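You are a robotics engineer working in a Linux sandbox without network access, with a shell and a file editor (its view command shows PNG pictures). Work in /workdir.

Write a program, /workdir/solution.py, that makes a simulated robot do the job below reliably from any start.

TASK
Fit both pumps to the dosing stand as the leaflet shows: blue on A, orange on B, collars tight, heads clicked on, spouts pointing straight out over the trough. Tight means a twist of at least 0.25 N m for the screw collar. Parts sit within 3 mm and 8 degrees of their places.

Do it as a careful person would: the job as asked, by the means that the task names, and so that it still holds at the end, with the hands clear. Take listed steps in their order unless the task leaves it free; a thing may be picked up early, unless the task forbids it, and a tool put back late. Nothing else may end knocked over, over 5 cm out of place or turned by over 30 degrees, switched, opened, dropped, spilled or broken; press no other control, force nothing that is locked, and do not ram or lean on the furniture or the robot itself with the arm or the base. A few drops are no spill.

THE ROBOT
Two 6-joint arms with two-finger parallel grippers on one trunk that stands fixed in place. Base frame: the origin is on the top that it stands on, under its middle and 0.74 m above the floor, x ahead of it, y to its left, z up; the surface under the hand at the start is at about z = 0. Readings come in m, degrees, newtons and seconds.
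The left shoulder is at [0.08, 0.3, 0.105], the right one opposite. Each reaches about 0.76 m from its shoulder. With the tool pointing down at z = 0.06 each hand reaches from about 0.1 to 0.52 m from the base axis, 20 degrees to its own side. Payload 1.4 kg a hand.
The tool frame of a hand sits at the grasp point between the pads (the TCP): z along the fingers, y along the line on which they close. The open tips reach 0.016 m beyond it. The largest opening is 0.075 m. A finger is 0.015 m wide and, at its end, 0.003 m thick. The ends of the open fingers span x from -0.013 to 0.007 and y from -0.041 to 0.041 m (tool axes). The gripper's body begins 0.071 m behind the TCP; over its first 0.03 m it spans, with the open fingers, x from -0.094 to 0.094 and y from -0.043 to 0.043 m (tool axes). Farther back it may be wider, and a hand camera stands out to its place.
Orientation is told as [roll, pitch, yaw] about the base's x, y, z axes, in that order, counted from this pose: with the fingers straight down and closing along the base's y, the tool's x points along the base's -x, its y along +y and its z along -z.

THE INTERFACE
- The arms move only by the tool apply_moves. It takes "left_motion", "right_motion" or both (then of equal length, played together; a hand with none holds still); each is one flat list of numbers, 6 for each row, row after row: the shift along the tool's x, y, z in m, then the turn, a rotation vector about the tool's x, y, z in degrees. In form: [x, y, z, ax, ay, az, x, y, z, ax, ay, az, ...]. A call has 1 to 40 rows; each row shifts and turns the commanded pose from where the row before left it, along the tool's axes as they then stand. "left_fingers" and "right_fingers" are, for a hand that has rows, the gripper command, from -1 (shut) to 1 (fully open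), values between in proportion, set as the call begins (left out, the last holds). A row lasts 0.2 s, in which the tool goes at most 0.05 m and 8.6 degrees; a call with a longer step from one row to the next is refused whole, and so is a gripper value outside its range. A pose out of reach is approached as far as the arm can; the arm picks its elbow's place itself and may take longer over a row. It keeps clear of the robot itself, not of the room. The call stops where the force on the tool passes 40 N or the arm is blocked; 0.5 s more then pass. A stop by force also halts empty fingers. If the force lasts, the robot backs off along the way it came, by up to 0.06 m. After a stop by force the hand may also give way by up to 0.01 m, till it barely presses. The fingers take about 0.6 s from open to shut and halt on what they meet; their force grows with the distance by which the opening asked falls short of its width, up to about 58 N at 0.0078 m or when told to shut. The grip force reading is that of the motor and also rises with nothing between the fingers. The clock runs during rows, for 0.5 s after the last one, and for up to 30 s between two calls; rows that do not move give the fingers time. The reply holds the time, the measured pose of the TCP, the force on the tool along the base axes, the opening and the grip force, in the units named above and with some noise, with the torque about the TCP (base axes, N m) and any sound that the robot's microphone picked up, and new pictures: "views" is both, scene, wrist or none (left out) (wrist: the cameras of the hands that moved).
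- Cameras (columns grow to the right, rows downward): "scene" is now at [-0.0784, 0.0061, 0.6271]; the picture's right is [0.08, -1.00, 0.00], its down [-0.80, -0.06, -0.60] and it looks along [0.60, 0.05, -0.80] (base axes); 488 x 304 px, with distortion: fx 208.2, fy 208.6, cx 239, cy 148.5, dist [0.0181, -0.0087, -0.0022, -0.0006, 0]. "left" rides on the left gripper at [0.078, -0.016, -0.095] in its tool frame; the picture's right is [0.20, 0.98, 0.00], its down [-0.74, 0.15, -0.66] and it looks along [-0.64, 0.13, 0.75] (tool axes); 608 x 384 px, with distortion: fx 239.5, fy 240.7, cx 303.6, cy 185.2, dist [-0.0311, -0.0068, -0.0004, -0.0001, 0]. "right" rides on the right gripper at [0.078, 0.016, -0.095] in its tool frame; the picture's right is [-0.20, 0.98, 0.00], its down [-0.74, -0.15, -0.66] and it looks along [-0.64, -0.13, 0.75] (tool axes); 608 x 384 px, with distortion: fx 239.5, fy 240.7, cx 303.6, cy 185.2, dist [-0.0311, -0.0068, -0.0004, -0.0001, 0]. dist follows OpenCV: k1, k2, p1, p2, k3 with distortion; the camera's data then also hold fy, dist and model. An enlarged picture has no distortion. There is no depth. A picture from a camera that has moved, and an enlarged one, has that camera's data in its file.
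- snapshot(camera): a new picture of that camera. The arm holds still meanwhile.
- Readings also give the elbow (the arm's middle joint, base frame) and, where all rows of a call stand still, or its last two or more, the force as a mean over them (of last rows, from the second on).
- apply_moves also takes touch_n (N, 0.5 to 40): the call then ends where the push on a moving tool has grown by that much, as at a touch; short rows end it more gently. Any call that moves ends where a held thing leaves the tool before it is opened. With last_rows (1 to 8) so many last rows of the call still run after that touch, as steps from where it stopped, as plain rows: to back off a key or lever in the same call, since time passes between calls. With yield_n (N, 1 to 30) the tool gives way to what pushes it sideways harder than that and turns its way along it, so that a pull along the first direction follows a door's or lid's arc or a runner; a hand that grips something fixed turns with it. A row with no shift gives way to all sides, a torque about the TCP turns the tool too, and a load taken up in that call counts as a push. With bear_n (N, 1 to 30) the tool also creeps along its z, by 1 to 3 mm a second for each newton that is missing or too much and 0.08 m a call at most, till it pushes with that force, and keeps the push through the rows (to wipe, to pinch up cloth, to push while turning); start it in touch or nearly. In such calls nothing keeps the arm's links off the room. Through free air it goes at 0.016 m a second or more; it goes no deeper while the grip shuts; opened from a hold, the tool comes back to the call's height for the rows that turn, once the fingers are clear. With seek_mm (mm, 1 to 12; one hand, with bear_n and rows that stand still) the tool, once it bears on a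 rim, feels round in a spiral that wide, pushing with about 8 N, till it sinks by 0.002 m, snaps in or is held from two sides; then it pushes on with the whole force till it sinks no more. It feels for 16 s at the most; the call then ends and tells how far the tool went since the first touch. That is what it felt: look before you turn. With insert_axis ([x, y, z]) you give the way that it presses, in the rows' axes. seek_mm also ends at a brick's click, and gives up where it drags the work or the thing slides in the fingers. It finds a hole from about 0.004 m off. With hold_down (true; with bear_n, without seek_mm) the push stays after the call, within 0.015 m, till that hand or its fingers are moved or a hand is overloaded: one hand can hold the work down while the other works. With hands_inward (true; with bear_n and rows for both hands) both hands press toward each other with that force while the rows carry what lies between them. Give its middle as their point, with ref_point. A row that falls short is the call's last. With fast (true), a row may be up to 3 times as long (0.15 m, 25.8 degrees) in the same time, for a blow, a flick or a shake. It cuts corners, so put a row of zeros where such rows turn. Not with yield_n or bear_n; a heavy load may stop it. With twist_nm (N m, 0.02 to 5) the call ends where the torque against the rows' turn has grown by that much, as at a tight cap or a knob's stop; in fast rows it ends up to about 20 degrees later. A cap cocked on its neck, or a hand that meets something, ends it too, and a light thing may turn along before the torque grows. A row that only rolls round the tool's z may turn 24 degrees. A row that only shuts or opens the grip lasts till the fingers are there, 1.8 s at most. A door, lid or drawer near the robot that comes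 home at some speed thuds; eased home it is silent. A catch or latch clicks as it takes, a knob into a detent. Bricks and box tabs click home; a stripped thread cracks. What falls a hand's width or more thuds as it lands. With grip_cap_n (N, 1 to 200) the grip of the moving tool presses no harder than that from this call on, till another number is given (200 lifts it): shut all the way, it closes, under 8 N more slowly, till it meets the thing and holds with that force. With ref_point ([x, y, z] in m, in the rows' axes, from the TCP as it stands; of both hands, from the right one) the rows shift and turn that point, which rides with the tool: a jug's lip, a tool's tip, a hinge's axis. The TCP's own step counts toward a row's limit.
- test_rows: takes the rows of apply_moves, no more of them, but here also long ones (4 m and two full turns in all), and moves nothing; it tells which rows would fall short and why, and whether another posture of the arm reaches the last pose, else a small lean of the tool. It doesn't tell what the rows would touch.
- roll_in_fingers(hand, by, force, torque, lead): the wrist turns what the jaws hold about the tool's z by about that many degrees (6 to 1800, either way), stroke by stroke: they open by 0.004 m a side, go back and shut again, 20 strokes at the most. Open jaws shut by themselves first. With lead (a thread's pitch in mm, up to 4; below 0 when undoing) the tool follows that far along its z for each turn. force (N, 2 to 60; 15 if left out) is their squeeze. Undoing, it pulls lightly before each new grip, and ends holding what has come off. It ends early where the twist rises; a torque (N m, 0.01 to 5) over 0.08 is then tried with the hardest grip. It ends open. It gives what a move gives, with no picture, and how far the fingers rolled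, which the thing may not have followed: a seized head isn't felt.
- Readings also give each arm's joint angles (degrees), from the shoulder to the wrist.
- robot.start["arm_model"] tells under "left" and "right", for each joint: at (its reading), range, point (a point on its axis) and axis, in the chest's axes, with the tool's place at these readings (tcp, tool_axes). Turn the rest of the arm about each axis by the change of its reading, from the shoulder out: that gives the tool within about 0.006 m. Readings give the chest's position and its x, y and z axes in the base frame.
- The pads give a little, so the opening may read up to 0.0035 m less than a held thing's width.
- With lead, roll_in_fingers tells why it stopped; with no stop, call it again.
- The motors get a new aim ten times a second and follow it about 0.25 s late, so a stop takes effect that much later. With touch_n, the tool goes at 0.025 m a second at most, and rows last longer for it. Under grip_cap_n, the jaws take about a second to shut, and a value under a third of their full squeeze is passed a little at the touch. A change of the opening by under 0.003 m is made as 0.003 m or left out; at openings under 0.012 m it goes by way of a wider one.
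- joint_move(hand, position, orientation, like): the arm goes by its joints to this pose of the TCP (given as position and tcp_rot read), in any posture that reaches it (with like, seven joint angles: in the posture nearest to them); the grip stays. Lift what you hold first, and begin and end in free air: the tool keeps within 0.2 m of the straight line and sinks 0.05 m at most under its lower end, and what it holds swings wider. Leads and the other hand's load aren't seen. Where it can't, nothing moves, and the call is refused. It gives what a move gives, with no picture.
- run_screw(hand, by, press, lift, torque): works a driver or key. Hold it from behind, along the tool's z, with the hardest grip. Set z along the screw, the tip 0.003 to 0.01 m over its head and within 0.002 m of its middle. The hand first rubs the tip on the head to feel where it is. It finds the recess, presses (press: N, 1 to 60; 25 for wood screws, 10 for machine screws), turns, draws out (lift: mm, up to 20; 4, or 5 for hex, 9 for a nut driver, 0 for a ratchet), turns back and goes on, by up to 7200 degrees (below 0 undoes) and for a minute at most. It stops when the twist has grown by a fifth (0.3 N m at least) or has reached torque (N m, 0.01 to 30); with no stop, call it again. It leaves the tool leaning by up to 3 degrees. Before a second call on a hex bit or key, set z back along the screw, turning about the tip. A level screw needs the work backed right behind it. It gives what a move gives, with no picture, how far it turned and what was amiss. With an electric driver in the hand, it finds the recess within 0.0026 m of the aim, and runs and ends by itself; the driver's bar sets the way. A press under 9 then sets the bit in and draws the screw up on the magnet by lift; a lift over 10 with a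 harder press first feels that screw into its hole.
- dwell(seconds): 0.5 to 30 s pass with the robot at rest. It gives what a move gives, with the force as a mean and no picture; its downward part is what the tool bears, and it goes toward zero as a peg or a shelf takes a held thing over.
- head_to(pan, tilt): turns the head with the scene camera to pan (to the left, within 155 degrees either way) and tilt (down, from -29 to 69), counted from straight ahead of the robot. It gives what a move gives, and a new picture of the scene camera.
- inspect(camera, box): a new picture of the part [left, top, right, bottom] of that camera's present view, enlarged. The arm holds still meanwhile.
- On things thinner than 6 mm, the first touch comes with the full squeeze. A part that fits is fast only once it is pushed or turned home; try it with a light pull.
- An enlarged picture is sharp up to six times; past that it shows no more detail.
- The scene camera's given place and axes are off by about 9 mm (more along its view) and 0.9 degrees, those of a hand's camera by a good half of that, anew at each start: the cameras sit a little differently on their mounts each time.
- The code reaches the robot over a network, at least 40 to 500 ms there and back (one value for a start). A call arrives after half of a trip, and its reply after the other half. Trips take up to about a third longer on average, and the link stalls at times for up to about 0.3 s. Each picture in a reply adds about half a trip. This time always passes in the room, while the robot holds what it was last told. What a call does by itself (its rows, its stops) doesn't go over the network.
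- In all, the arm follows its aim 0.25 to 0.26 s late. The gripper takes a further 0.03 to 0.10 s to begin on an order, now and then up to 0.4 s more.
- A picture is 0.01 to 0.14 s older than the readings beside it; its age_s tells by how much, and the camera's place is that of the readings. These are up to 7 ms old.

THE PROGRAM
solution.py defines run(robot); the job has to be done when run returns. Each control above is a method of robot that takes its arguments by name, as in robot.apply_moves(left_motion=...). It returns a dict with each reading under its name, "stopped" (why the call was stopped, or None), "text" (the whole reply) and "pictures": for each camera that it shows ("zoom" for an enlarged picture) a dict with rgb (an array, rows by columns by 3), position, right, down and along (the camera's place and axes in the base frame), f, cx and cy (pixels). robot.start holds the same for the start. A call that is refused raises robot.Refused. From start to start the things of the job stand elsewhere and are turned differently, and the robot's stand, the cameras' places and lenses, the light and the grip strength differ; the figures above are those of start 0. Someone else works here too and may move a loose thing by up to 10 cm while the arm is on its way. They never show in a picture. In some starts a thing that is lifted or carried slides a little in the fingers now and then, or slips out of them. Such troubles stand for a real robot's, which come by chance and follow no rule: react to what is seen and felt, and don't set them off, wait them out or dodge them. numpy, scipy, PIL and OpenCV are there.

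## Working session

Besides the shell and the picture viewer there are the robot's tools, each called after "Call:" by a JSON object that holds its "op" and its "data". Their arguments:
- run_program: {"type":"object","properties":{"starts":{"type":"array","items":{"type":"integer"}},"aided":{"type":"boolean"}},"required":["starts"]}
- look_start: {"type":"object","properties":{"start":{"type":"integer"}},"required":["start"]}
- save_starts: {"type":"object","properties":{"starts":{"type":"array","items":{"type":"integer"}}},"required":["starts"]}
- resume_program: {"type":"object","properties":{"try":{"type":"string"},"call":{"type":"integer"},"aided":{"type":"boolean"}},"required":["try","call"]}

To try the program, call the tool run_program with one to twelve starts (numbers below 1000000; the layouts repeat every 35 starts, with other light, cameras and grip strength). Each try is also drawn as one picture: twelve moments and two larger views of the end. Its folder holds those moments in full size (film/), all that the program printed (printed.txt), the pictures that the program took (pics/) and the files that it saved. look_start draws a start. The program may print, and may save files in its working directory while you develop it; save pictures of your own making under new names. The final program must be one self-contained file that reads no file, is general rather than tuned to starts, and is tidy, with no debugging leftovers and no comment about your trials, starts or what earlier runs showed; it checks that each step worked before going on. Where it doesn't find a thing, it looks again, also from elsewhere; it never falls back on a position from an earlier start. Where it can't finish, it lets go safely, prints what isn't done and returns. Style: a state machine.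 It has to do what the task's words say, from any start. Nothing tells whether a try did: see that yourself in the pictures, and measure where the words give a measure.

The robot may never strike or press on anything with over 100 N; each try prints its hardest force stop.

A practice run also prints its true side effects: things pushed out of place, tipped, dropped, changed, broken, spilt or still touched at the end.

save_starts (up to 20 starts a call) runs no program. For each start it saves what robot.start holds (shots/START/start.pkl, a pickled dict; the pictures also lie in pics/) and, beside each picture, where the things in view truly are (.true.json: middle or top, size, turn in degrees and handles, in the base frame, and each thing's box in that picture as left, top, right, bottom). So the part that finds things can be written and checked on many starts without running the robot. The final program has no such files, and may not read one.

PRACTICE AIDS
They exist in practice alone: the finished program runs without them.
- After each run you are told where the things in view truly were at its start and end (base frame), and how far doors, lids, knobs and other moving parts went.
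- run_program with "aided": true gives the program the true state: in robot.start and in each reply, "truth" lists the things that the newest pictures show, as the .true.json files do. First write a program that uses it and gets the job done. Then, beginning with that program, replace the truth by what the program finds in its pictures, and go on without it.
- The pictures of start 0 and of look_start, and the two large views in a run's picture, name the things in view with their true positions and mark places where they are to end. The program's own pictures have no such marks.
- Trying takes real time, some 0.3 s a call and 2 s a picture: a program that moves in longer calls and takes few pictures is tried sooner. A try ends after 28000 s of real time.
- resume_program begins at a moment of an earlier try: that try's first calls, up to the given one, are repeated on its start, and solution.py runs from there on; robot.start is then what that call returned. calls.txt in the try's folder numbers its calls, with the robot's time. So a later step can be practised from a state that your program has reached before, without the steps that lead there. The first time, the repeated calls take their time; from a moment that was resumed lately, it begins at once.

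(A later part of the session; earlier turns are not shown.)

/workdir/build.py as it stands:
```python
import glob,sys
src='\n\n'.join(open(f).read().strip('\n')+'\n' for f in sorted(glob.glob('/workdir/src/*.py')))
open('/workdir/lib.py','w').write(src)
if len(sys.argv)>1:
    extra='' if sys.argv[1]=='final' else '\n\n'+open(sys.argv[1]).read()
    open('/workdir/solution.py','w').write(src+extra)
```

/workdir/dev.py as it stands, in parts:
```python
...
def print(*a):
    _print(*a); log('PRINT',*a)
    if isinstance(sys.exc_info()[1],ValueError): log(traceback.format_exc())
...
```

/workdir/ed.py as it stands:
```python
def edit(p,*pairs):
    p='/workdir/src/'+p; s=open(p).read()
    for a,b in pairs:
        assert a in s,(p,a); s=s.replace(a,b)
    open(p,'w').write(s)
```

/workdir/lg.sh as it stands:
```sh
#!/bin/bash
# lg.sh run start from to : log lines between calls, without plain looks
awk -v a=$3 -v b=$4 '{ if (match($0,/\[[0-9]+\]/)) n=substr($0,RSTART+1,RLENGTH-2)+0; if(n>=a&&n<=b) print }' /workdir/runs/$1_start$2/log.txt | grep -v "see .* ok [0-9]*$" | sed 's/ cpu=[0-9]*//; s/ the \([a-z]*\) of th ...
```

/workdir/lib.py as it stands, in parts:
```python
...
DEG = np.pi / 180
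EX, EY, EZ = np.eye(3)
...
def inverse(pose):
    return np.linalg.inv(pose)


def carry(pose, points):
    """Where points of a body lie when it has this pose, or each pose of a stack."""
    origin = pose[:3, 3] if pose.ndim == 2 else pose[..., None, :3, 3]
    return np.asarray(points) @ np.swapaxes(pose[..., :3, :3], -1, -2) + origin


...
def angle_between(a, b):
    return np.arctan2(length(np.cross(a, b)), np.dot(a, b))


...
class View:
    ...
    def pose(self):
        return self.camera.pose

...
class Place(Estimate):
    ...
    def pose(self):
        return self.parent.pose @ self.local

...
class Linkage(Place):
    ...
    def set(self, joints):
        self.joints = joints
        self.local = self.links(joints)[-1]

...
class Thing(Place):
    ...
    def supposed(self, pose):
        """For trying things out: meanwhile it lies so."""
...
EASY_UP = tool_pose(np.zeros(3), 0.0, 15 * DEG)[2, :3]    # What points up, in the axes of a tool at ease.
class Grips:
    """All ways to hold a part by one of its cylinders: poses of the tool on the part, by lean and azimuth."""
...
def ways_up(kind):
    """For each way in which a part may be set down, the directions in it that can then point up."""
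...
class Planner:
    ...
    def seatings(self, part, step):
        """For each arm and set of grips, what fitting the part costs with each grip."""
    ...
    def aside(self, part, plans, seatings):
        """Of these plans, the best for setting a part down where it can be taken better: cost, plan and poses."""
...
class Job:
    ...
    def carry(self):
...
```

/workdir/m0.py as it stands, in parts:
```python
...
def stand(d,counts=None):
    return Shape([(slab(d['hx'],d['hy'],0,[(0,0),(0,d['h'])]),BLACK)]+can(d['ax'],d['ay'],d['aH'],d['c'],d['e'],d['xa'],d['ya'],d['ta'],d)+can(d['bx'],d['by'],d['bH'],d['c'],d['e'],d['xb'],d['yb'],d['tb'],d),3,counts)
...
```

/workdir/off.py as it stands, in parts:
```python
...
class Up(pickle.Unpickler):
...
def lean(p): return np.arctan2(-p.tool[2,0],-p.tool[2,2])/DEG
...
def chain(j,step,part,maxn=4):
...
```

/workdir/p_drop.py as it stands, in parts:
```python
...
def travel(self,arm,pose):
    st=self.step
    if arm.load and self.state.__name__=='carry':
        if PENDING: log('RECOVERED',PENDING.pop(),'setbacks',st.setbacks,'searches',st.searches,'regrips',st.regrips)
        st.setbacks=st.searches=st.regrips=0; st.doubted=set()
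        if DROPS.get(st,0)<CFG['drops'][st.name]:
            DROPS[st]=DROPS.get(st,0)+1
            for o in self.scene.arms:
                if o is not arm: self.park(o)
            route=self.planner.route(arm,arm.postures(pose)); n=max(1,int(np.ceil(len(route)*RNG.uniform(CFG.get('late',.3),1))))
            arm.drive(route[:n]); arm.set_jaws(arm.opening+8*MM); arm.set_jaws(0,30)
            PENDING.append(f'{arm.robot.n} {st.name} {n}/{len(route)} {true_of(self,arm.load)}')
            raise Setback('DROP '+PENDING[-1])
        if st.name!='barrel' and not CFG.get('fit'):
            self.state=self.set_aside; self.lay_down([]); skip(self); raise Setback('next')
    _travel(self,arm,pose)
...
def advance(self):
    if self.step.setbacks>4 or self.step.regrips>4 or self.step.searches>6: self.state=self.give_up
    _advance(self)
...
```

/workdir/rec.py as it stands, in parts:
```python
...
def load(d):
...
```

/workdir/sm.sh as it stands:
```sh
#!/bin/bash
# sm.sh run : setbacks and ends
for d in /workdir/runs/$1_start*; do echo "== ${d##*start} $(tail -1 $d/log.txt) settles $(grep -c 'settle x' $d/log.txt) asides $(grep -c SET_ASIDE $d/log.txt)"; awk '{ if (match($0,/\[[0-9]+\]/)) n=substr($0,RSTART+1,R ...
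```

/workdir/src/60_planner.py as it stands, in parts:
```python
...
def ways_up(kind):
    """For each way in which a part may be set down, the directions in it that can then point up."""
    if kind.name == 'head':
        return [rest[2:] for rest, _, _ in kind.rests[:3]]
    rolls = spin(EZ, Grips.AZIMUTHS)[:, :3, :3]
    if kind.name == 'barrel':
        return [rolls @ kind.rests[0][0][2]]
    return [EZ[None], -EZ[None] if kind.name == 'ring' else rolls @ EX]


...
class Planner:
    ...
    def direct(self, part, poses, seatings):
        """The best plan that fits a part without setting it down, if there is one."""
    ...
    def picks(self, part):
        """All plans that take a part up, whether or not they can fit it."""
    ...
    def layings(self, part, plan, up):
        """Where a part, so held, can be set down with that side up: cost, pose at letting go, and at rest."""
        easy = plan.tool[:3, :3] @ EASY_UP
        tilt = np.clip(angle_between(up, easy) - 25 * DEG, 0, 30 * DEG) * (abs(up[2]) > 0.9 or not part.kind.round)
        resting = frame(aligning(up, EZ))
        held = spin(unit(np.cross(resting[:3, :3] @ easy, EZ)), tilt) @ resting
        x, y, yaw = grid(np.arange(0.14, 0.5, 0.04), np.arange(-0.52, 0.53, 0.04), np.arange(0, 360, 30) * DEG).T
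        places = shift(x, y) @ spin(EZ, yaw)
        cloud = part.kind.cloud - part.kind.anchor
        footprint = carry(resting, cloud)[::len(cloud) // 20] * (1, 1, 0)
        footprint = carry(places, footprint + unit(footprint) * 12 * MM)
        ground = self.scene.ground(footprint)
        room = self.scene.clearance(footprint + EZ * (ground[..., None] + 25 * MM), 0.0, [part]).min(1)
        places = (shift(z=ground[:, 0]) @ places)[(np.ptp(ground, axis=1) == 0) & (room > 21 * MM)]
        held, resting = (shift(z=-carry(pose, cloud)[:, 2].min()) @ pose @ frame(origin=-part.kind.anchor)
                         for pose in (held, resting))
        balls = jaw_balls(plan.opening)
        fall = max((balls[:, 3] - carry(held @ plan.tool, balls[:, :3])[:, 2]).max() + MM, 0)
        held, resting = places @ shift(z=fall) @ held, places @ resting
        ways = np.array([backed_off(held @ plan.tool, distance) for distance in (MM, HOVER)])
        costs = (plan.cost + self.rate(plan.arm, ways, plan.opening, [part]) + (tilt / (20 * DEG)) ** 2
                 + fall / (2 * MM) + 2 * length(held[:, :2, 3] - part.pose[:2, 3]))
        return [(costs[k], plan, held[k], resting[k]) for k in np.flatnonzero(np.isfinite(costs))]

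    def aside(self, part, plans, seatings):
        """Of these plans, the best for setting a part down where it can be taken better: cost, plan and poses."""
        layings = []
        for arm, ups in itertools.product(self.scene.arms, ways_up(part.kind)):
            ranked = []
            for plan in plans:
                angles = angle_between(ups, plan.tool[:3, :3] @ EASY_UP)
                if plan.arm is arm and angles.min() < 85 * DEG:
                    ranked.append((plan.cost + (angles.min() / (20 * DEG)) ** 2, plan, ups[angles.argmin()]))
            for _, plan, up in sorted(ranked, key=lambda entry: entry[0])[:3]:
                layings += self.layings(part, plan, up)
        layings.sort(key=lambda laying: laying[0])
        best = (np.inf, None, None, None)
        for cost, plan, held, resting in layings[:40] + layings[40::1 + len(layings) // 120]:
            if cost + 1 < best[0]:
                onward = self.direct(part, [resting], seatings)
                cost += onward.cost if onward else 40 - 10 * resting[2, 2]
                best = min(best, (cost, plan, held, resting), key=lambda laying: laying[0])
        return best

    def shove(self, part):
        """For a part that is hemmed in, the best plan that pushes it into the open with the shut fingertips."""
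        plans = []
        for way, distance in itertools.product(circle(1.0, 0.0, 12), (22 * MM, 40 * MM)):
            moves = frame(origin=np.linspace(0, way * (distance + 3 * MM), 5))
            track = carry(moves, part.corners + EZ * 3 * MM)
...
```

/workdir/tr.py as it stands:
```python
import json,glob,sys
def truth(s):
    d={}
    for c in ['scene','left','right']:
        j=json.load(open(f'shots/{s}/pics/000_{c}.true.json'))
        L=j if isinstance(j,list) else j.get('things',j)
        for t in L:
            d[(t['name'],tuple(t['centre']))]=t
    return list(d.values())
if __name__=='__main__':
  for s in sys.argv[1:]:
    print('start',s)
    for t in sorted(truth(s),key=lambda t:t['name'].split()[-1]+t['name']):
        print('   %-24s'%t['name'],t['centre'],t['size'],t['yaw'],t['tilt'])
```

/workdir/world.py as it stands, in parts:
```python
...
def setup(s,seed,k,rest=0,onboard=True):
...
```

View /workdir/v/a.png

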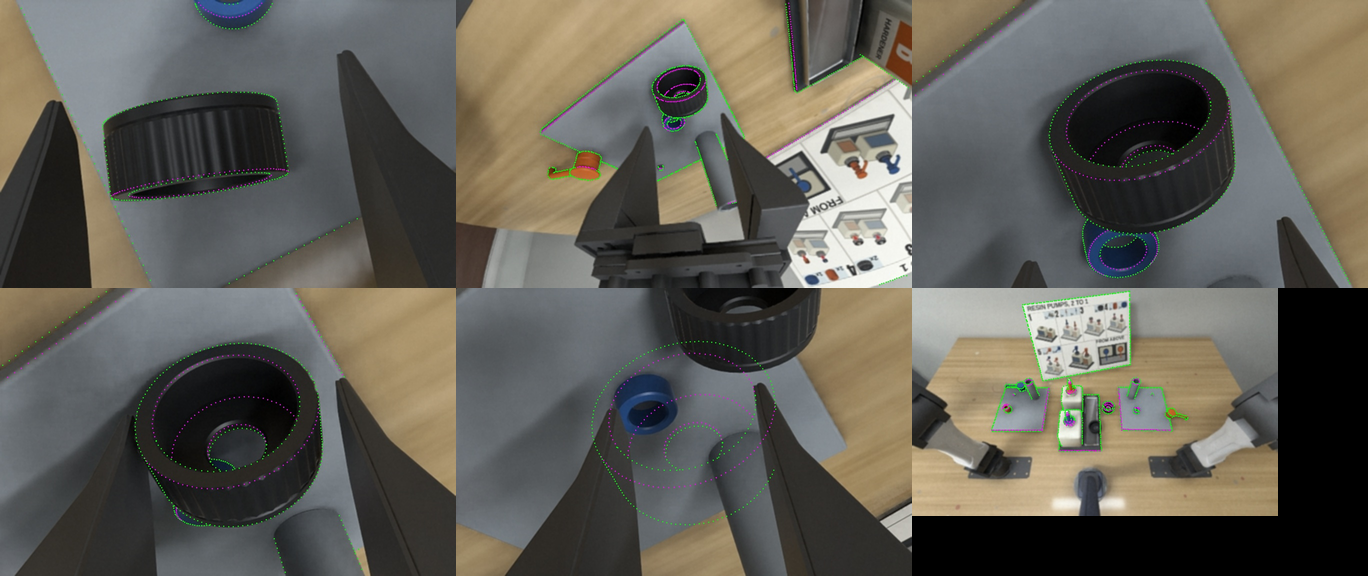

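```bash
cd /workdir && python3 - <<'E'
from ed import edit
edit('60_planner.py',("""    return [EZ[None], -EZ[None] if kind.name == 'ring' else rolls @ EX]""","""    return [EZ[None], -EZ[None]] + [rolls @ EX] * (kind.name == 'collar')"""),
('''        best = (np.inf, None, None, None)
        for cost, plan, held, resting in layings[:40] + layings[40::1 + len(layings) // 120]:
            if cost + 1 < best[0]:
                onward = self.direct(part, [resting], seatings)
                cost += onward.cost if onward else 40 - 10 * resting[2, 2]
                best = min(best, (cost, plan, held, resting), key=lambda laying: laying[0])
        return best
''','''        best = (np.inf, None, None, None)
        for cost, plan, held, resting in layings[:40] + layings[40::1 + len(layings) // 120]:
            onward = self.direct(part, [resting], seatings) if cost + 1 < best[0] else None
            if onward and cost + onward.cost < best[0]:
                best = (cost + onward.cost, plan, held, resting)
        # If it can be fitted from nowhere, it is at least to lie more upright and more in the open.
        for cost, plan, held, resting in [] if best[1] else layings[::1 + len(layings) // 50]:
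            with part.supposed(resting):
                cost += 60 - 10 * resting[2, 2] - 4 * np.log1p(len(self.picks(part)))
            if cost < best[0]:
                best = (cost, plan, held, resting)
        return best
'''))
E
python3 build.py dev.py; cat > x20.py <<'E'
from world import *
from multiprocessing import Pool
def f(a):
    s,seed,k,rest=a; j,step,part=setup(s,seed,k,rest,onboard=False); pl=j.planner; t=time.time()
    start=(carry(part.pose,part.kind.anchor)*1000).round()[:2].astype(int).tolist()
    o,ok=chain(j,step,part,5)
    return seed,ok,len(o),start,o,time.time()-t
if __name__=='__main__':
    for k,rest in eval(sys.argv[1]):
        R=Pool(2).map(f,[(s%20,s,k,rest) for s in range(int(sys.argv[2]))],1)
        print(k,rest,'lens',np.bincount([r[2] for r in R if r[1]]),'max s %.0f'%max(r[5] for r in R),'fail',[(r[0],r[3],r[4][-2:]) for r in R if not r[1]],flush=True)
E
time python3 x20.py "[(2,2),(3,3),(6,3),(7,1),(5,2)]" 20
```

```text
2 2 lens [ 0  0 13  2] max s 68 fail [(3, [442, -126], ['A r 3.7/50.2 x0z6 l-168 tilt0 up-1.0', 'A r 3.7/50.2 x0z6 l-168 tilt0 up-1.0']), (8, [278, -431], ['A r 3.7/49.8 x0z6 l-168 tilt0 up-1.0', 'A r 3.7/49.8 x0z6 l-168 tilt0 up-1.0']), (11, [373, 227], ['A l 3.7/50.6 x0z6 l-168 tilt0 up-1.0', 'A l 3.7/50.6 x0z6 l-168 tilt0 up-1.0']), (17, [301, -118], ['A l 3.7/49.9 x0z6 l-168 tilt0 up-1.0', 'A l 3.7/49.9 x0z6 l-168 tilt0 up-1.0']), (19, [271, -357], ['A r 3.7/51.7 x0z6 l-168 tilt0 up-1.0', 'A r 3.7/51.7 x0z6 l-168 tilt0 up-1.0'])]
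3 3 lens [ 0 15  4] max s 2 fail [(11, [386, 229], ['NONE'])]
6 3 lens [ 0  0  0 20] max s 31 fail []
7 1 lens [ 0  1 18  1] max s 29 fail []
5 2 lens [ 0 20] max s 1 fail []
real	8m51.101s
user	15m25.078s
sys	1m31.418s
```

```bash
cd /workdir && cat > x19.py <<'E'
from world import *
for seed in (3,8,11,0,1):
    j,step,part=setup(seed%20,seed,2,2,onboard=False); pl=j.planner
    if seed>1: chain(j,step,part,1)
    P=pl.picks(part); print(seed,(part.pose[:3,3]*1000).round(),len(P),'leans',sorted(set(int(round(lean(p))) for p in P)))
    se=pl.seatings(part,step); print('   seat leans',[(a.name,(Grips.LEANS[np.isfinite(c).any(1)]/DEG)[[0,-1]].round().tolist()) for a,g,c in se if np.isfinite(c).any()])
    ups=ways_up(part.kind)[2]
    for arm in j.scene.arms:
        R=sorted([(p.cost+(angle_between(ups,p.tool[:3,:3]@EASY_UP).min()/(20*DEG))**2,p) for p in P if p.arm is arm],key=lambda x:x[0])[:3]
        for c,p in R:
            L=pl.layings(part,p,ups[angle_between(ups,p.tool[:3,:3]@EASY_UP).argmin()]); print('   ',arm.name,round(c,1),round(lean(p)),len(L),sum(pl.direct(part,[l[3]],se) is not None for l in L[::1+len(L)//20]))
E
python3 x19.py
```

```text
3 [180. -80.  20.] 357 leans [-176, -168, -160, -152, -144, -136, 144, 152, 160, 168, 176]
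   seat leans [('left', [-56.0, 88.0]), ('right', [-56.0, 88.0])]
    left 9.0 152 0 0
    left 9.2 152 0 0
    left 10.6 152 0 0
    right 8.4 144 5 3
    right 8.6 152 0 0
    right 8.6 152 0 0
8 [220. -80.  20.] 391 leans [-176, -168, -160, -152, -144, -136, 144, 152, 160, 168, 176]
   seat leans [('left', [-56.0, 88.0]), ('right', [-56.0, 80.0])]
    left 8.8 152 0 0
    left 8.8 152 0 0
    left 8.8 152 0 0
    right 8.3 144 1 1
    right 8.3 144 2 2
    right 8.4 144 1 1
11 [180. 120.  20.] 321 leans [-176, -168, -160, -152, -144, -136, 144, 152, 160, 168, 176]
   seat leans [('left', [-56.0, 80.0]), ('right', [-56.0, 88.0])]
    left 8.6 152 0 0
    left 8.6 152 0 0
    left 8.7 152 0 0
    right 9.7 152 0 0
    right 10.0 152 0 0
    right 10.1 152 0 0
0 [ 184. -187.   20.] 230 leans [-176, -168, -160, -152, -144, -136, 152, 160, 168, 176]
   seat leans [('left', [-56.0, 88.0]), ('right', [-56.0, 88.0])]
    left 9.8 152 0 0
    left 11.3 160 0 0
    left 11.5 160 0 0
    right 8.6 152 0 0
    right 8.6 152 0 0
    right 8.6 152 0 0
1 [ 265. -152.   28.] 191 leans [-176, -168, -160, -152, -144, -136, 144, 152, 160, 168, 176]
   seat leans [('left', [-56.0, 88.0]), ('right', [-48.0, 88.0])]
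    left 7.6 144 11 10
    left 8.2 144 11 10
    left 9.3 152 0 0
    right 7.0 144 15 10
    right 7.0 144 16 12
    right 7.0 144 15 12
```

```bash
cd /workdir && python3 - <<'E'
from ed import edit
edit('60_planner.py',('''            ranked = []
            for plan in plans:
                angles = angle_between(ups, plan.tool[:3, :3] @ EASY_UP)
                if plan.arm is arm and angles.min() < 85 * DEG:
                    ranked.append((plan.cost + (angles.min() / (20 * DEG)) ** 2, plan, ups[angles.argmin()]))
            for _, plan, up in sorted(ranked, key=lambda entry: entry[0])[:3]:
                layings += self.layings(part, plan, up)
''','''            ranked, unlike = [], {}
            for plan in plans:
                angles = angle_between(ups, plan.tool[:3, :3] @ EASY_UP)
                if plan.arm is arm and angles.min() < 85 * DEG:
                    ranked.append((plan.cost + (angles.min() / (20 * DEG)) ** 2, plan, ups[angles.argmin()]))
            for _, plan, up in sorted(ranked, key=lambda entry: entry[0]):
                unlike.setdefault(tuple(np.rint(8 * up @ plan.tool[:3, :3])), (plan, up))
            trials = (self.layings(part, plan, up) for plan, up in itertools.islice(unlike.values(), 10))
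            layings += itertools.chain(*itertools.islice(filter(None, trials), 3))
'''))
E
python3 build.py dev.py; time python3 x20.py "[(2,2),(6,3),(7,1),(6,0),(0,0)]" 20
```

```text
2 2 lens [ 0  0 14  2] max s 71 fail [(3, [442, -126], ['A r 3.0/49.5 x0z6 l176 tilt0 up-1.0', 'A r 3.0/49.5 x0z6 l176 tilt0 up-1.0']), (4, [309, -303], ['A r 3.0/51.1 x0z6 l176 tilt0 up-1.0', 'A r 3.0/51.1 x0z6 l176 tilt0 up-1.0']), (17, [301, -118], ['A r 3.0/49.2 x0z6 l176 tilt0 up-1.0', 'A r 3.0/49.2 x0z6 l176 tilt0 up-1.0']), (19, [271, -357], ['A r 3.0/51.1 x0z6 l176 tilt0 up-1.0', 'A r 3.0/51.1 x0z6 l176 tilt0 up-1.0'])]
6 3 lens [ 0  0  0 20] max s 33 fail []
7 1 lens [ 0  1 18  1] max s 24 fail []
6 0 lens [ 0 14  5] max s 2 fail [(17, [348, -92], ['NONE'])]
0 0 lens [ 0 20] max s 0 fail []
real	8m41.629s
user	15m25.812s
sys	1m31.200s
```

```bash
cd /workdir && python3 - <<'E'
from ed import edit
edit('60_planner.py',('''        tilt = np.clip(angle_between(up, easy) - 25 * DEG, 0, 30 * DEG) * (abs(up[2]) > 0.9 or not part.kind.round)
''','''        steepest = 30 if abs(up[2]) > 0.9 else {'barrel': 0, 'collar': 12, 'head': 30}[part.kind.name]
        tilt = np.clip(angle_between(up, easy) / DEG - 25, 0, steepest) * DEG
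'''),
('''        # If it can be fitted from nowhere, it is at least to lie more upright and more in the open.
''','''        # If it can be fitted from nowhere, it is at least to lie where it can be taken more nearly upright.
'''),
('''                cost += 60 - 10 * resting[2, 2] - 4 * np.log1p(len(self.picks(part)))
''','''                cost += 50 + min([pick.cost - 25 * pick.tool[2, :3] @ EASY_UP for pick in self.picks(part)], default=40)
'''))
E
python3 build.py dev.py; time python3 x20.py "[(2,2),(6,3)]" 24
```

```text
2 2 lens [ 0  0 24] max s 4 fail []
6 3 lens [ 0  0  0 24] max s 34 fail []
real	6m20.654s
user	11m7.816s
sys	1m17.568s
```

```bash
cd /workdir && echo '{"keep":["choose","recover"],"patch":"p_drop.py","drops":{"barrel":1,"collar":2,"ring":2,"head":2},"late":0.05,"fit":1,"wall":3900}' > cfg.json; sed -i 's/self.step.setbacks>4 or self.step.regrips>4 or self.step.searches>6/self.step.setbacks>6 or self.step.regrips>5 or self.step.searches>8/' p_drop.py
```

```text
(no output)
```

Call:
{"op": "run_program", "data": {"starts": [37,40,41,42,46,47,54], "aided": true}}

```text
start 37: the program ran to its end; ended at 2017 s after 1005 calls; force stops 0; side effects: none; picture: runs/027_start37/film.png
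truly, at the start (base frame, m): dosing stand middle [0.23, 0.006, 0.057], turned -166.0 degrees; blue pump barrel middle [0.33, 0.261, 0.022], turned -121.0 degrees; blue stroke ring middle [0.23, -0.18, 0.011], turned -115.0 degrees; orange pump barrel middle [0.291, -0.3, 0.022], turned -15.0 degrees; orange stroke ring middle [0.353, 0.188, 0.022], turned 171.0 degrees; screw collar middle [0.267, 0.158, 0.018], turned -102.0 degrees; blue pump head middle [0.433, 0.293, 0.022], turned 72.0 degrees; screw collar middle [0.345, -0.161, 0.016], turned 97.0 degrees; orange pump head middle [0.425, -0.299, 0.022], turned 40.0 degrees; second pump parts board middle [0.336, -0.267, 0.055], turned -89.0 degrees; first pump parts board middle [0.34, 0.225, 0.055], turned -90.0 degrees; pump leaflet middle [0.606, 0.012, 0.133], turned -90.0 degrees
truly, at the end (base frame, m): dosing stand middle [0.23, 0.006, 0.057], turned -166.0 degrees; blue pump barrel middle [0.292, -0.01, 0.094], turned 48.0 degrees; blue stroke ring middle [0.291, -0.01, 0.127], turned 141.0 degrees; orange pump barrel middle [0.175, -0.038, 0.094], turned -75.0 degrees; orange stroke ring middle [0.174, -0.038, 0.134], turned 104.0 degrees; screw collar middle [0.292, -0.01, 0.111], turned -146.0 degrees; blue pump head middle [0.286, 0.017, 0.177], turned -167.0 degrees; screw collar middle [0.175, -0.039, 0.111], turned 38.0 degrees; orange pump head middle [0.219, 0.003, 0.078], turned -166.0 degrees; second pump parts board middle [0.336, -0.267, 0.055], turned -89.0 degrees; first pump parts board middle [0.341, 0.225, 0.055], turned -90.0 degrees

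start 40: the program ran to its end; ended at 1971 s after 894 calls; force stops 0; side effects: none; picture: runs/027_start40/film.png
truly, at the start (base frame, m): dosing stand middle [0.289, -0.048, 0.057], turned -179.0 degrees; blue pump barrel middle [0.181, 0.114, 0.02], turned 121.0 degrees; blue stroke ring middle [0.227, -0.323, 0.014], turned 84.0 degrees; orange pump barrel middle [0.316, -0.301, 0.022], turned 113.0 degrees; orange stroke ring middle [0.306, 0.167, 0.022], turned -54.0 degrees; screw collar middle [0.278, 0.081, 0.018], turned -21.0 degrees; blue pump head middle [0.235, 0.294, 0.016], turned 141.0 degrees; screw collar middle [0.248, -0.218, 0.018], turned 41.0 degrees; orange pump head middle [0.334, -0.428, 0.012], turned -36.0 degrees; second pump parts board middle [0.298, -0.303, 0.055], turned -89.0 degrees; first pump parts board middle [0.29, 0.175, 0.055], turned -90.0 degrees; pump leaflet middle [0.558, -0.112, 0.133], turned -89.0 degrees
truly, at the end (base frame, m): dosing stand middle [0.289, -0.048, 0.057], turned -179.0 degrees; blue pump barrel middle [0.346, -0.077, 0.094], turned 75.0 degrees; blue stroke ring middle [0.346, -0.077, 0.127], turned -161.0 degrees; orange pump barrel middle [0.226, -0.079, 0.095], turned -146.0 degrees; orange stroke ring middle [0.226, -0.078, 0.131], turned 167.0 degrees; screw collar middle [0.278, -0.01, 0.035], turned -60.0 degrees; blue pump head middle [0.345, -0.049, 0.177], turned -179.0 degrees; screw collar middle [0.346, -0.077, 0.111], turned 114.0 degrees; orange pump head middle [0.226, -0.051, 0.178], turned -179.0 degrees; second pump parts board middle [0.299, -0.302, 0.055], turned -89.0 degrees; first pump parts board middle [0.29, 0.175, 0.055], turned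 -90.0 degrees; pump leaflet middle [0.558, -0.112, 0.133], turned -89.0 degrees

start 41: the program ran to its end; ended at 2718 s after 1545 calls; force stops 1, the hardest at 40 N; side effects: dp head b is still touched; picture: runs/027_start41/film.png
truly, at the start (base frame, m): dosing stand middle [0.202, -0.019, 0.057], turned -12.0 degrees; blue pump barrel middle [0.282, 0.23, 0.022], turned -47.0 degrees; blue stroke ring middle [0.383, -0.229, 0.014], turned -118.0 degrees; orange pump barrel middle [0.292, -0.234, 0.022], turned -1.0 degrees; orange stroke ring middle [0.276, 0.311, 0.022], turned -19.0 degrees; screw collar middle [0.224, 0.143, 0.018], turned -24.0 degrees; blue pump head middle [0.365, 0.253, 0.022], turned -94.0 degrees; screw collar middle [0.189, -0.198, 0.018], turned -171.0 degrees; orange pump head middle [0.267, -0.346, 0.022], turned 62.0 degrees; second pump parts board middle [0.286, -0.263, 0.055], turned -87.0 degrees; first pump parts board middle [0.29, 0.225, 0.055], turned -90.0 degrees; pump leaflet middle [0.517, -0.045, 0.133], turned -91.0 degrees
truly, at the end (base frame, m): dosing stand middle [0.202, -0.019, 0.057], turned -12.0 degrees; blue stroke ring middle [0.152, 0.021, 0.127], turned 23.0 degrees; orange pump barrel middle [0.332, -0.426, 0.015], turned -152.0 degrees; orange stroke ring middle [0.46, -0.632, 0.013], turned 119.0 degrees; screw collar middle [0.153, 0.021, 0.111], turned -13.0 degrees; blue pump head middle [0.147, -0.006, 0.177], turned -12.0 degrees; screw collar middle [0.117, -0.272, 0.023], turned -148.0 degrees; orange pump head middle [0.338, -0.09, 0.06], turned -31.0 degrees; pump leaflet middle [0.517, -0.045, 0.133], turned -91.0 degrees; second pump parts board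 middle [0.286, -0.263, 0.055], turned -87.0 degrees; first pump parts board middle [0.291, 0.23, 0.055], turned -91.0 degrees

start 42: the program ran to its end; ended at 2438 s after 1441 calls; force stops 0; side effects: dp collar a on the floor; picture: runs/027_start42/film.png
truly, at the start (base frame, m): dosing stand middle [0.259, 0.015, 0.057], turned 1.0 degrees; blue pump barrel middle [0.457, 0.154, 0.014], turned 178.0 degrees; blue stroke ring middle [0.38, -0.188, 0.014], turned -158.0 degrees; orange pump barrel middle [0.425, -0.168, 0.02], turned -168.0 degrees; orange stroke ring middle [0.288, 0.226, 0.022], turned 101.0 degrees; screw collar middle [0.321, 0.149, 0.018], turned -43.0 degrees; blue pump head middle [0.367, 0.305, 0.022], turned 79.0 degrees; screw collar middle [0.325, -0.199, 0.018], turned 179.0 degrees; orange pump head middle [0.413, -0.311, 0.022], turned -56.0 degrees; second pump parts board middle [0.354, -0.271, 0.055], turned -83.0 degrees; first pump parts board middle [0.34, 0.225, 0.055], turned -90.0 degrees; pump leaflet middle [0.575, -0.02, 0.133], turned -90.0 degrees
truly, at the end (base frame, m): dosing stand middle [0.275, -0.452, 0.057], turned 27.0 degrees; blue pump barrel middle [0.053, -0.044, 0.014], turned -29.0 degrees; blue stroke ring middle [0.49, -0.462, 0.014], turned -130.0 degrees; orange pump barrel middle [0.319, -0.397, 0.095], turned -54.0 degrees; orange stroke ring middle [0.288, 0.232, 0.022], turned 99.0 degrees; blue pump head middle [0.369, 0.308, 0.022], turned 77.0 degrees; screw collar middle [0.212, -0.451, 0.111], turned -64.0 degrees; orange pump head middle [0.536, -0.571, 0.022], turned -46.0 degrees; second pump parts board middle [0.478, -0.556, 0.055], turned -69.0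 degrees; first pump parts board middle [0.34, 0.23, 0.055], turned -92.0 degrees

start 46: the program ran to its end; ended at 2610 s after 1397 calls; force stops 0; side effects: dp ring b is still touched; picture: runs/027_start46/film.png
truly, at the start (base frame, m): dosing stand middle [0.272, -0.026, 0.057], turned 170.0 degrees; blue pump barrel middle [0.261, 0.245, 0.022], turned -154.0 degrees; blue stroke ring middle [0.327, -0.172, 0.014], turned -141.0 degrees; orange pump barrel middle [0.339, -0.294, 0.022], turned -160.0 degrees; orange stroke ring middle [0.269, 0.31, 0.022], turned -88.0 degrees; screw collar middle [0.252, 0.186, 0.018], turned -179.0 degrees; blue pump head middle [0.447, 0.262, 0.022], turned 31.0 degrees; screw collar middle [0.234, -0.369, 0.014], turned 102.0 degrees; orange pump head middle [0.433, -0.301, 0.022], turned 36.0 degrees; second pump parts board middle [0.34, -0.265, 0.055], turned -90.0 degrees; first pump parts board middle [0.339, 0.226, 0.055], turned -89.0 degrees; pump leaflet middle [0.598, -0.087, 0.133], turned -88.0 degrees
truly, at the end (base frame, m): dosing stand middle [0.272, -0.026, 0.057], turned 170.0 degrees; blue pump barrel middle [0.323, -0.065, 0.094], turned 65.0 degrees; blue stroke ring middle [0.363, -0.143, 0.013], turned -63.0 degrees; orange pump barrel middle [0.203, -0.044, 0.095], turned -95.0 degrees; orange stroke ring middle [0.197, -0.049, 0.236], turned 180.0 degrees; screw collar middle [0.322, -0.066, 0.111], turned 82.0 degrees; screw collar middle [0.204, -0.043, 0.127], turned 22.0 degrees; orange pump head middle [0.433, -0.3, 0.022], turned 36.0 degrees; second pump parts board middle [0.34, -0.264, 0.055], turned -90.0 degrees; first pump parts board middle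 [0.339, 0.226, 0.055], turned -89.0 degrees; pump leaflet middle [0.598, -0.087, 0.133], turned -88.0 degrees

start 47: the program ran to its end; ended at 1547 s after 911 calls; force stops 0; side effects: none; picture: runs/027_start47/film.png
truly, at the start (base frame, m): dosing stand middle [0.27, 0.008, 0.057], turned -2.0 degrees; blue pump barrel middle [0.422, 0.179, 0.022], turned -8.0 degrees; blue stroke ring middle [0.33, -0.256, 0.014], turned -172.0 degrees; orange pump barrel middle [0.276, -0.252, 0.022], turned -139.0 degrees; orange stroke ring middle [0.267, 0.346, 0.013], turned 171.0 degrees; screw collar middle [0.278, 0.163, 0.018], turned 87.0 degrees; blue pump head middle [0.382, 0.31, 0.022], turned -172.0 degrees; screw collar middle [0.27, -0.179, 0.018], turned -176.0 degrees; orange pump head middle [0.353, -0.348, 0.022], turned 176.0 degrees; second pump parts board middle [0.34, -0.269, 0.055], turned -97.0 degrees; first pump parts board middle [0.34, 0.225, 0.055], turned -90.0 degrees; pump leaflet middle [0.592, -0.001, 0.133], turned -93.0 degrees
truly, at the end (base frame, m): dosing stand middle [0.27, 0.008, 0.057], turned -2.0 degrees; blue pump barrel middle [0.214, 0.039, 0.094], turned -121.0 degrees; blue stroke ring middle [0.214, 0.039, 0.127], turned 41.0 degrees; orange pump barrel middle [0.335, 0.035, 0.094], turned -143.0 degrees; orange stroke ring middle [0.335, 0.035, 0.134], turned 6.0 degrees; screw collar middle [0.215, 0.04, 0.111], turned 49.0 degrees; blue pump head middle [0.213, 0.012, 0.177], turned -2.0 degrees; screw collar middle [0.335, 0.036, 0.111], turned -122.0 degrees; orange pump head middle [0.334, 0.008, 0.177], turned -2.0 degrees; first pump parts board middle [0.34, 0.225,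 0.055], turned -90.0 degrees; pump leaflet middle [0.592, -0.001, 0.133], turned -93.0 degrees; second pump parts board middle [0.34, -0.269, 0.055], turned -97.0 degrees

start 54: the program ran to its end; ended at 2189 s after 1096 calls; force stops 0; side effects: none; picture: runs/027_start54/film.png
truly, at the start (base frame, m): dosing stand middle [0.275, 0.023, 0.057], turned 150.0 degrees; blue pump barrel middle [0.375, 0.255, 0.022], turned 128.0 degrees; blue stroke ring middle [0.257, -0.139, 0.014], turned 131.0 degrees; orange pump barrel middle [0.451, -0.153, 0.019], turned 49.0 degrees; orange stroke ring middle [0.322, 0.392, 0.013], turned -171.0 degrees; screw collar middle [0.292, 0.224, 0.018], turned -87.0 degrees; blue pump head middle [0.274, 0.286, 0.022], turned -98.0 degrees; screw collar middle [0.25, -0.313, 0.015], turned -99.0 degrees; orange pump head middle [0.423, -0.307, 0.022], turned -76.0 degrees; first pump parts board middle [0.34, 0.272, 0.055], turned -87.0 degrees; second pump parts board middle [0.345, -0.211, 0.055], turned -89.0 degrees; pump leaflet middle [0.574, 0.039, 0.133], turned -89.0 degrees
truly, at the end (base frame, m): dosing stand middle [0.275, 0.023, 0.057], turned 150.0 degrees; blue pump barrel middle [0.308, -0.03, 0.094], turned 36.0 degrees; orange pump barrel middle [0.291, 0.059, 0.025], turned 70.0 degrees; orange stroke ring middle [0.135, 0.521, 0.014], turned 85.0 degrees; screw collar middle [0.382, 0.076, 0.013], turned 16.0 degrees; blue pump head middle [0.322, -0.007, 0.177], turned 150.0 degrees; screw collar middle [0.309, -0.03, 0.111], turned -53.0 degrees; orange pump head middle [0.325, 0.311, 0.022], turned -31.0 degrees; first pump parts board middle [0.34, 0.272, 0.055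], turned -87.0 degrees
```

```bash
cd /workdir; for d in runs/027_*; do echo "== ${d##*start} $(tail -1 $d/log.txt) ok: $(grep -c '^RECOVERED' $d/log.txt)"; grep -h "^FAILED\|CRASH\|^RECOVERED.*setbacks [3-9]" $d/log.txt | sed 's/RECOVERED/ok/; s/setbacks/sb/; s/searches/se/; s/regrips/rg/; s/FAILED the/F/; s/ of the//' | cut -c1-110; done; ./sm.sh 027 120 400 | awk '/== 42/,/== 46/' | head -40
```

```text
== 37 end 1005 2011.6 wall 2882 ok: 12
ok 444 collar 12/25 [([-47, 31, 111], 0), ([52, 187, 20], 174)] sb 3 se 0 rg 1
FAILED 946 head 6/20 [([22, 2, 78], 63)]
== 40 end 894 1968.8 wall 2773 ok: 11
FAILED 421 collar 17/23 [([5, -47, 34], 90), ([-63, 29, 111], 0)]
== 41 end 1545 2717.5 wall 3902 ok: 12
F collar orange pump
PRINT CRASH TimeoutError('wall cap')
== 42 end 1441 2431.2 wall 3902 ok: 4
FAILED 44 barrel 26/33 [([-191, 5, 57], 133)]
ok 477 collar 5/33 [([-10, 1436, -714], 90), ([-57, 24, 111], 0)] sb 5 se 6 rg 0
PRINT CRASH TimeoutError('wall cap')
== 46 end 1397 2609.7 wall 3901 ok: 7
FAILED 434 collar 26/27 [([-61, 27, 111], 0), ([53, 28, 167], 145)]
FAILED 616 ring 17/25 [([-109, 103, 13], 90)]
PRINT CRASH TimeoutError('wall cap')
== 47 end 911 1545.1 wall 2534 ok: 12
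== 54 end 1096 2187.2 wall 3352 ok: 6
FAILED 129 barrel 21/38 [([-20, -16, 80], 30)]
F collar orange pump
FAILED 557 ring 12/23 [([-39, 460, 5], 180)]
F ring orange pump
ok 749 head 18/25 [([-49, -53, 25], 179)] sb 4 se 0 rg 2
FAILED 957 head 48/51 [([84, -74, 22], 82)]
== 42 end 1441 2431.2 wall 3902 settles 6 asides 2
  41 blue barrel: DROP 44 barrel 26/33 [([-191, 5, 57], 133)]
  73 blue barrel: it is not to be seen
  132 orange barrel: DROP 135 barrel 16/33 [([151, 52, 14], 83)]
  165 orange barrel: stopped in row 6 (left hand): the held thing left the tool; the commanded pose is now the measured 
  253    [253] apply_moves {'grip_cap_n': 200, 'right_fingers': 0.45333333333333337} heard: thud
  253 blue collar: DROP 254 collar 20/22 [([64, 128, 18], 0), ([-31, 11, 117], 24)]
  283 blue collar: DROP 286 collar 13/17 [([24, 96, 15], 167), ([-31, 10, 117], 24)]
  477    [477] apply_moves {'grip_cap_n': 30, 'left_fingers': -1.0} heard: thud, thud
  477 orange collar: DROP 477 collar 5/33 [([-10, 1436, -714], 90), ([-57, 24, 111], 0)]
  513 orange collar: it is not to be seen
  541 orange collar: miss: collar
  559 orange collar: miss: collar
  577 orange collar: miss: collar, orange head
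  598 orange collar: stopped in row 6 (right hand): the held thing left the tool; the commanded pose is now the measured
  621 orange collar: stopped in row 4 (left hand): the held thing left the tool; the commanded pose is now the measured 
  644 orange collar: stopped in row 6 (left hand): the held thing left the tool; the commanded pose is now the measured 
  658 orange collar: miss: collar
  671 orange collar: miss: collar
  696 orange collar: stopped in row 6 (right hand): the held thing left the tool; the commanded pose is now the measured
  720 orange collar: miss: collar
  724 orange collar: stopped in row 12 (right hand): the held thing left the tool; the commanded pose is now the measure
  750 orange collar: stopped in row 6 (right hand): the held thing left the tool; the commanded pose is now the measured
  777 orange collar: stopped in row 10 (left hand): the held thing left the tool; the commanded pose is now the measured
  793 orange collar: miss: collar
  815 orange collar: miss: collar
  822 orange collar: stopped in row 5 (right hand): the held thing left the tool; the commanded pose is now the measured
  850 orange collar: miss: blue ring, orange barrel, right board, stand
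  853 orange collar: stopped in row 11 (right hand): the held thing left the tool; the commanded pose is now the measure
  880 orange collar: miss: orange barrel, orange head, right board, stand
  883 orange collar: stopped in row 6 (right hand): the held thing left the tool; the commanded pose is now the measured
  897 orange collar: miss: collar
  910 orange collar: miss: collar
  924 orange collar: miss: blue ring
  945 orange collar: stopped in row 15 (right hand): the held thing left the tool; the commanded pose is now the measure
  969 orange collar: stopped in row 6 (right hand): the held thing left the tool; the commanded pose is now the measured
  992 orange collar: stopped in row 6 (right hand): the held thing left the tool; the commanded pose is now the measured
  1023 orange collar: stopped in row 12 (left hand): the held thing left the tool; the commanded pose is now the measure
  1035 orange collar: it is not to be seen
  1048 orange collar: miss: orange head
```

```bash
cd /workdir && ./lg.sh 027 42 500 830 130 | grep -A2 "LIFT" | grep -v "^--" | head -24; cat > x19.py <<'E'
from off import *
for f in sorted(glob.glob('runs/027_start42/k[345]??_choose.pkl'))[-12:]:
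    j=Up(open(f,'rb')).load(); sc=j.scene
    print(f[-14:-4],[(int(c.known),getattr(c.parent,'name','room'),(carry(inverse(sc.stand.pose),c.pose[:3,3])*1000).round().astype(int).tolist()) for c in sc.collars+[sc.barrels[0]]])
E
python3 x19.py; ./sm.sh 027 120 400 | awk '/== 41/,/== 42/' | grep -v "thud\|DROP" | head -16
```

```text
[595] t=1007 LIFT orange collar ps [-0.5 -119.4 0.6 -0.1 0.2 -152.7] w 46.9 F [2. 2.8 0.8]
 [596] felt miss [2.4 -3.9 -38.5] ps [5. -117.1 6.6 -0.5 -4.5 -151.2] w 47.2 F [-4.3 -4.9 -19.6]
 [597] see right f629 ok 1 collar[-1. -0.3 -1.1 -1.7 -4.7]
[618] t=1045 LIFT orange collar ps [0.1 -119.3 0.5 0.2 -0. -66.2] w 46.5 F [-1.4 -0.1 2.2]
 [619] felt miss [-11.5 14.6 -39.7] ps [-16.5 -133.2 5.1 -5. 6.8 -66.5] w 46.9 F [1.2 3. -20.2]
 [620] see left f619 ok 1 collar[-1. 2.8 -2.7 10.9 4.7]
[641] t=1084 LIFT orange collar ps [0.3 -120.9 0.7 0.3 -0.4 -45.2] w 47.2 F [1.4 -1.2 2.1]
 [642] felt miss [-7.9 19.3 -41.2] ps [-20.8 -131.7 3.6 -3.9 7.8 -45.8] w 47.2 F [1. -2.3 -19.8]
 [643] see left f615 ok 1 collar[0.4 1.7 -0.2 8.9 -2.6]
[693] t=1158 LIFT orange collar ps [0.4 -121. 0.8 0.1 0.2 -29.9] w 46.9 F [0.6 0.4 -0.4]
 [694] felt miss [-8.7 -14.8 -41.7] ps [18.7 -128.7 3.3 -1.6 -7.3 -27.9] w 46.9 F [-1. -6.5 -17.3]
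 [695] see right f618 ok 1 collar[-2. -0.8 -0.7 -1.4 7.2]
[718] t=1204 LIFT orange collar ps [-0.1 -120.6 0.1 -0.2 -1.3 -47.8] w 46.9 F [-1.4 -2.1 0.8]
 [719] felt miss [-5.8 -23.5 -40.3] ps [25.9 -127. 3.9 -0.8 -9.3 -46.2] w 47.2 F [-2.1 -4.6 -16.4]
 [720] see right f614 ok 0 MISS ['collar']
[747] t=1258 LIFT orange collar ps [0.3 -120.5 -0.1 0.6 0.2 68.9] w 46.9 F [0.6 0.4 0.8]
 [748] felt miss [-13.1 -17.9 -41.1] ps [10.3 -143.4 2.7 -8. -3.2 68.3] w 47.2 F [0.3 -5.6 -23.8]
 [749] see right f621 ok 1 collar[1.4 1.7 -2.4 8.7 -10.1]
[774] t=1305 LIFT orange collar ps [-6.4 -158.1 0.7 0.5 0.1 30.6] w 47.2 F [-0.8 0.9 -0.7]
 [775] felt miss [7.5 4.5 -37.1] ps [-5.6 -157.6 7. 3.8 4.4 29.9] w 47.5 F [-3.8 5.9 -18.2]
 [776] see left f621 ok 1 collar[0.5 -0.7 -0.7 -6.2 -1.2]
[813] t=1375 LIFT orange collar ps [-0.6 -120.9 0.2 0. -0.3 109.1] w 46.9 F [0.8 1.5 2.5]
 [814] felt miss [5.1 -9. -30.5] ps [11.5 -122.3 14.2 -2.9 -5. 109.8] w 47.2 F [-0.8 -1.2 -20. ]
 [815] see right f627 ok 0 MISS ['collar']
438_choose [(1, 'blue barrel', [-56, 30, 101]), (1, 'room', [24, 99, 24]), (0, 'stand', [-56, 30, 148])]
462_choose [(1, 'blue barrel', [-55, 30, 100]), (1, 'room', [-38, 323, 25]), (0, 'stand', [-56, 30, 148])]
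496_choose [(1, 'blue barrel', [-55, 30, 100]), (0, 'room', [-14, 308, 63]), (0, 'stand', [-56, 30, 149])]
500_choose [(1, 'blue barrel', [-55, 30, 100]), (0, 'room', [-14, 308, 63]), (0, 'stand', [-56, 30, 149])]
504_choose [(1, 'blue barrel', [-55, 30, 100]), (0, 'room', [-14, 308, 63]), (0, 'stand', [-56, 30, 149])]
506_choose [(1, 'blue barrel', [-55, 30, 100]), (0, 'room', [-14, 308, 63]), (0, 'stand', [-56, 30, 149])]
511_choose [(1, 'blue barrel', [-55, 30, 100]), (1, 'orange barrel', [63, 30, 110]), (0, 'stand', [-56, 30, 149])]
532_choose [(1, 'blue barrel', [-56, 30, 100]), (0, 'orange barrel', [63, 30, 146]), (0, 'stand', [-56, 30, 149])]
537_choose [(1, 'blue barrel', [-56, 30, 100]), (1, 'room', [108, -697, 4]), (0, 'stand', [-56, 30, 149])]
555_choose [(1, 'blue barrel', [-56, 30, 100]), (1, 'room', [108, -697, 4]), (0, 'stand', [-56, 30, 149])]
574_choose [(1, 'blue barrel', [-203, 6, 75]), (1, 'room', [-56, 30, 100]), (1, 'room', [-167, 9, 42])]
586_choose [(1, 'blue barrel', [-203, 6, 75]), (1, 'room', [-56, 30, 101]), (1, 'room', [-167, 9, 42])]
== 41 end 1545 2717.5 wall 3902 settles 13 asides 11
  175 blue collar: miss: collar
  315 orange collar: miss: collar
  326 orange collar: neither hand can take it
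  349 orange collar: it is not to be seen
  427 blue ring: something holds the right hand back
  567 orange ring: something holds the left hand back
  730 blue head: miss: collar
  863 orange head: it is not to be seen
  952 orange head: it comes off under a light pull
  956    [956] apply_moves {} heard: pop
  965 orange head: miss: orange barrel, orange ring
  978 orange head: miss: orange barrel, orange ring
  991 orange head: miss: orange barrel, orange ring
  1004 orange head: miss: orange barrel, orange ring
  1018 orange head: miss: orange barrel, orange ring
```

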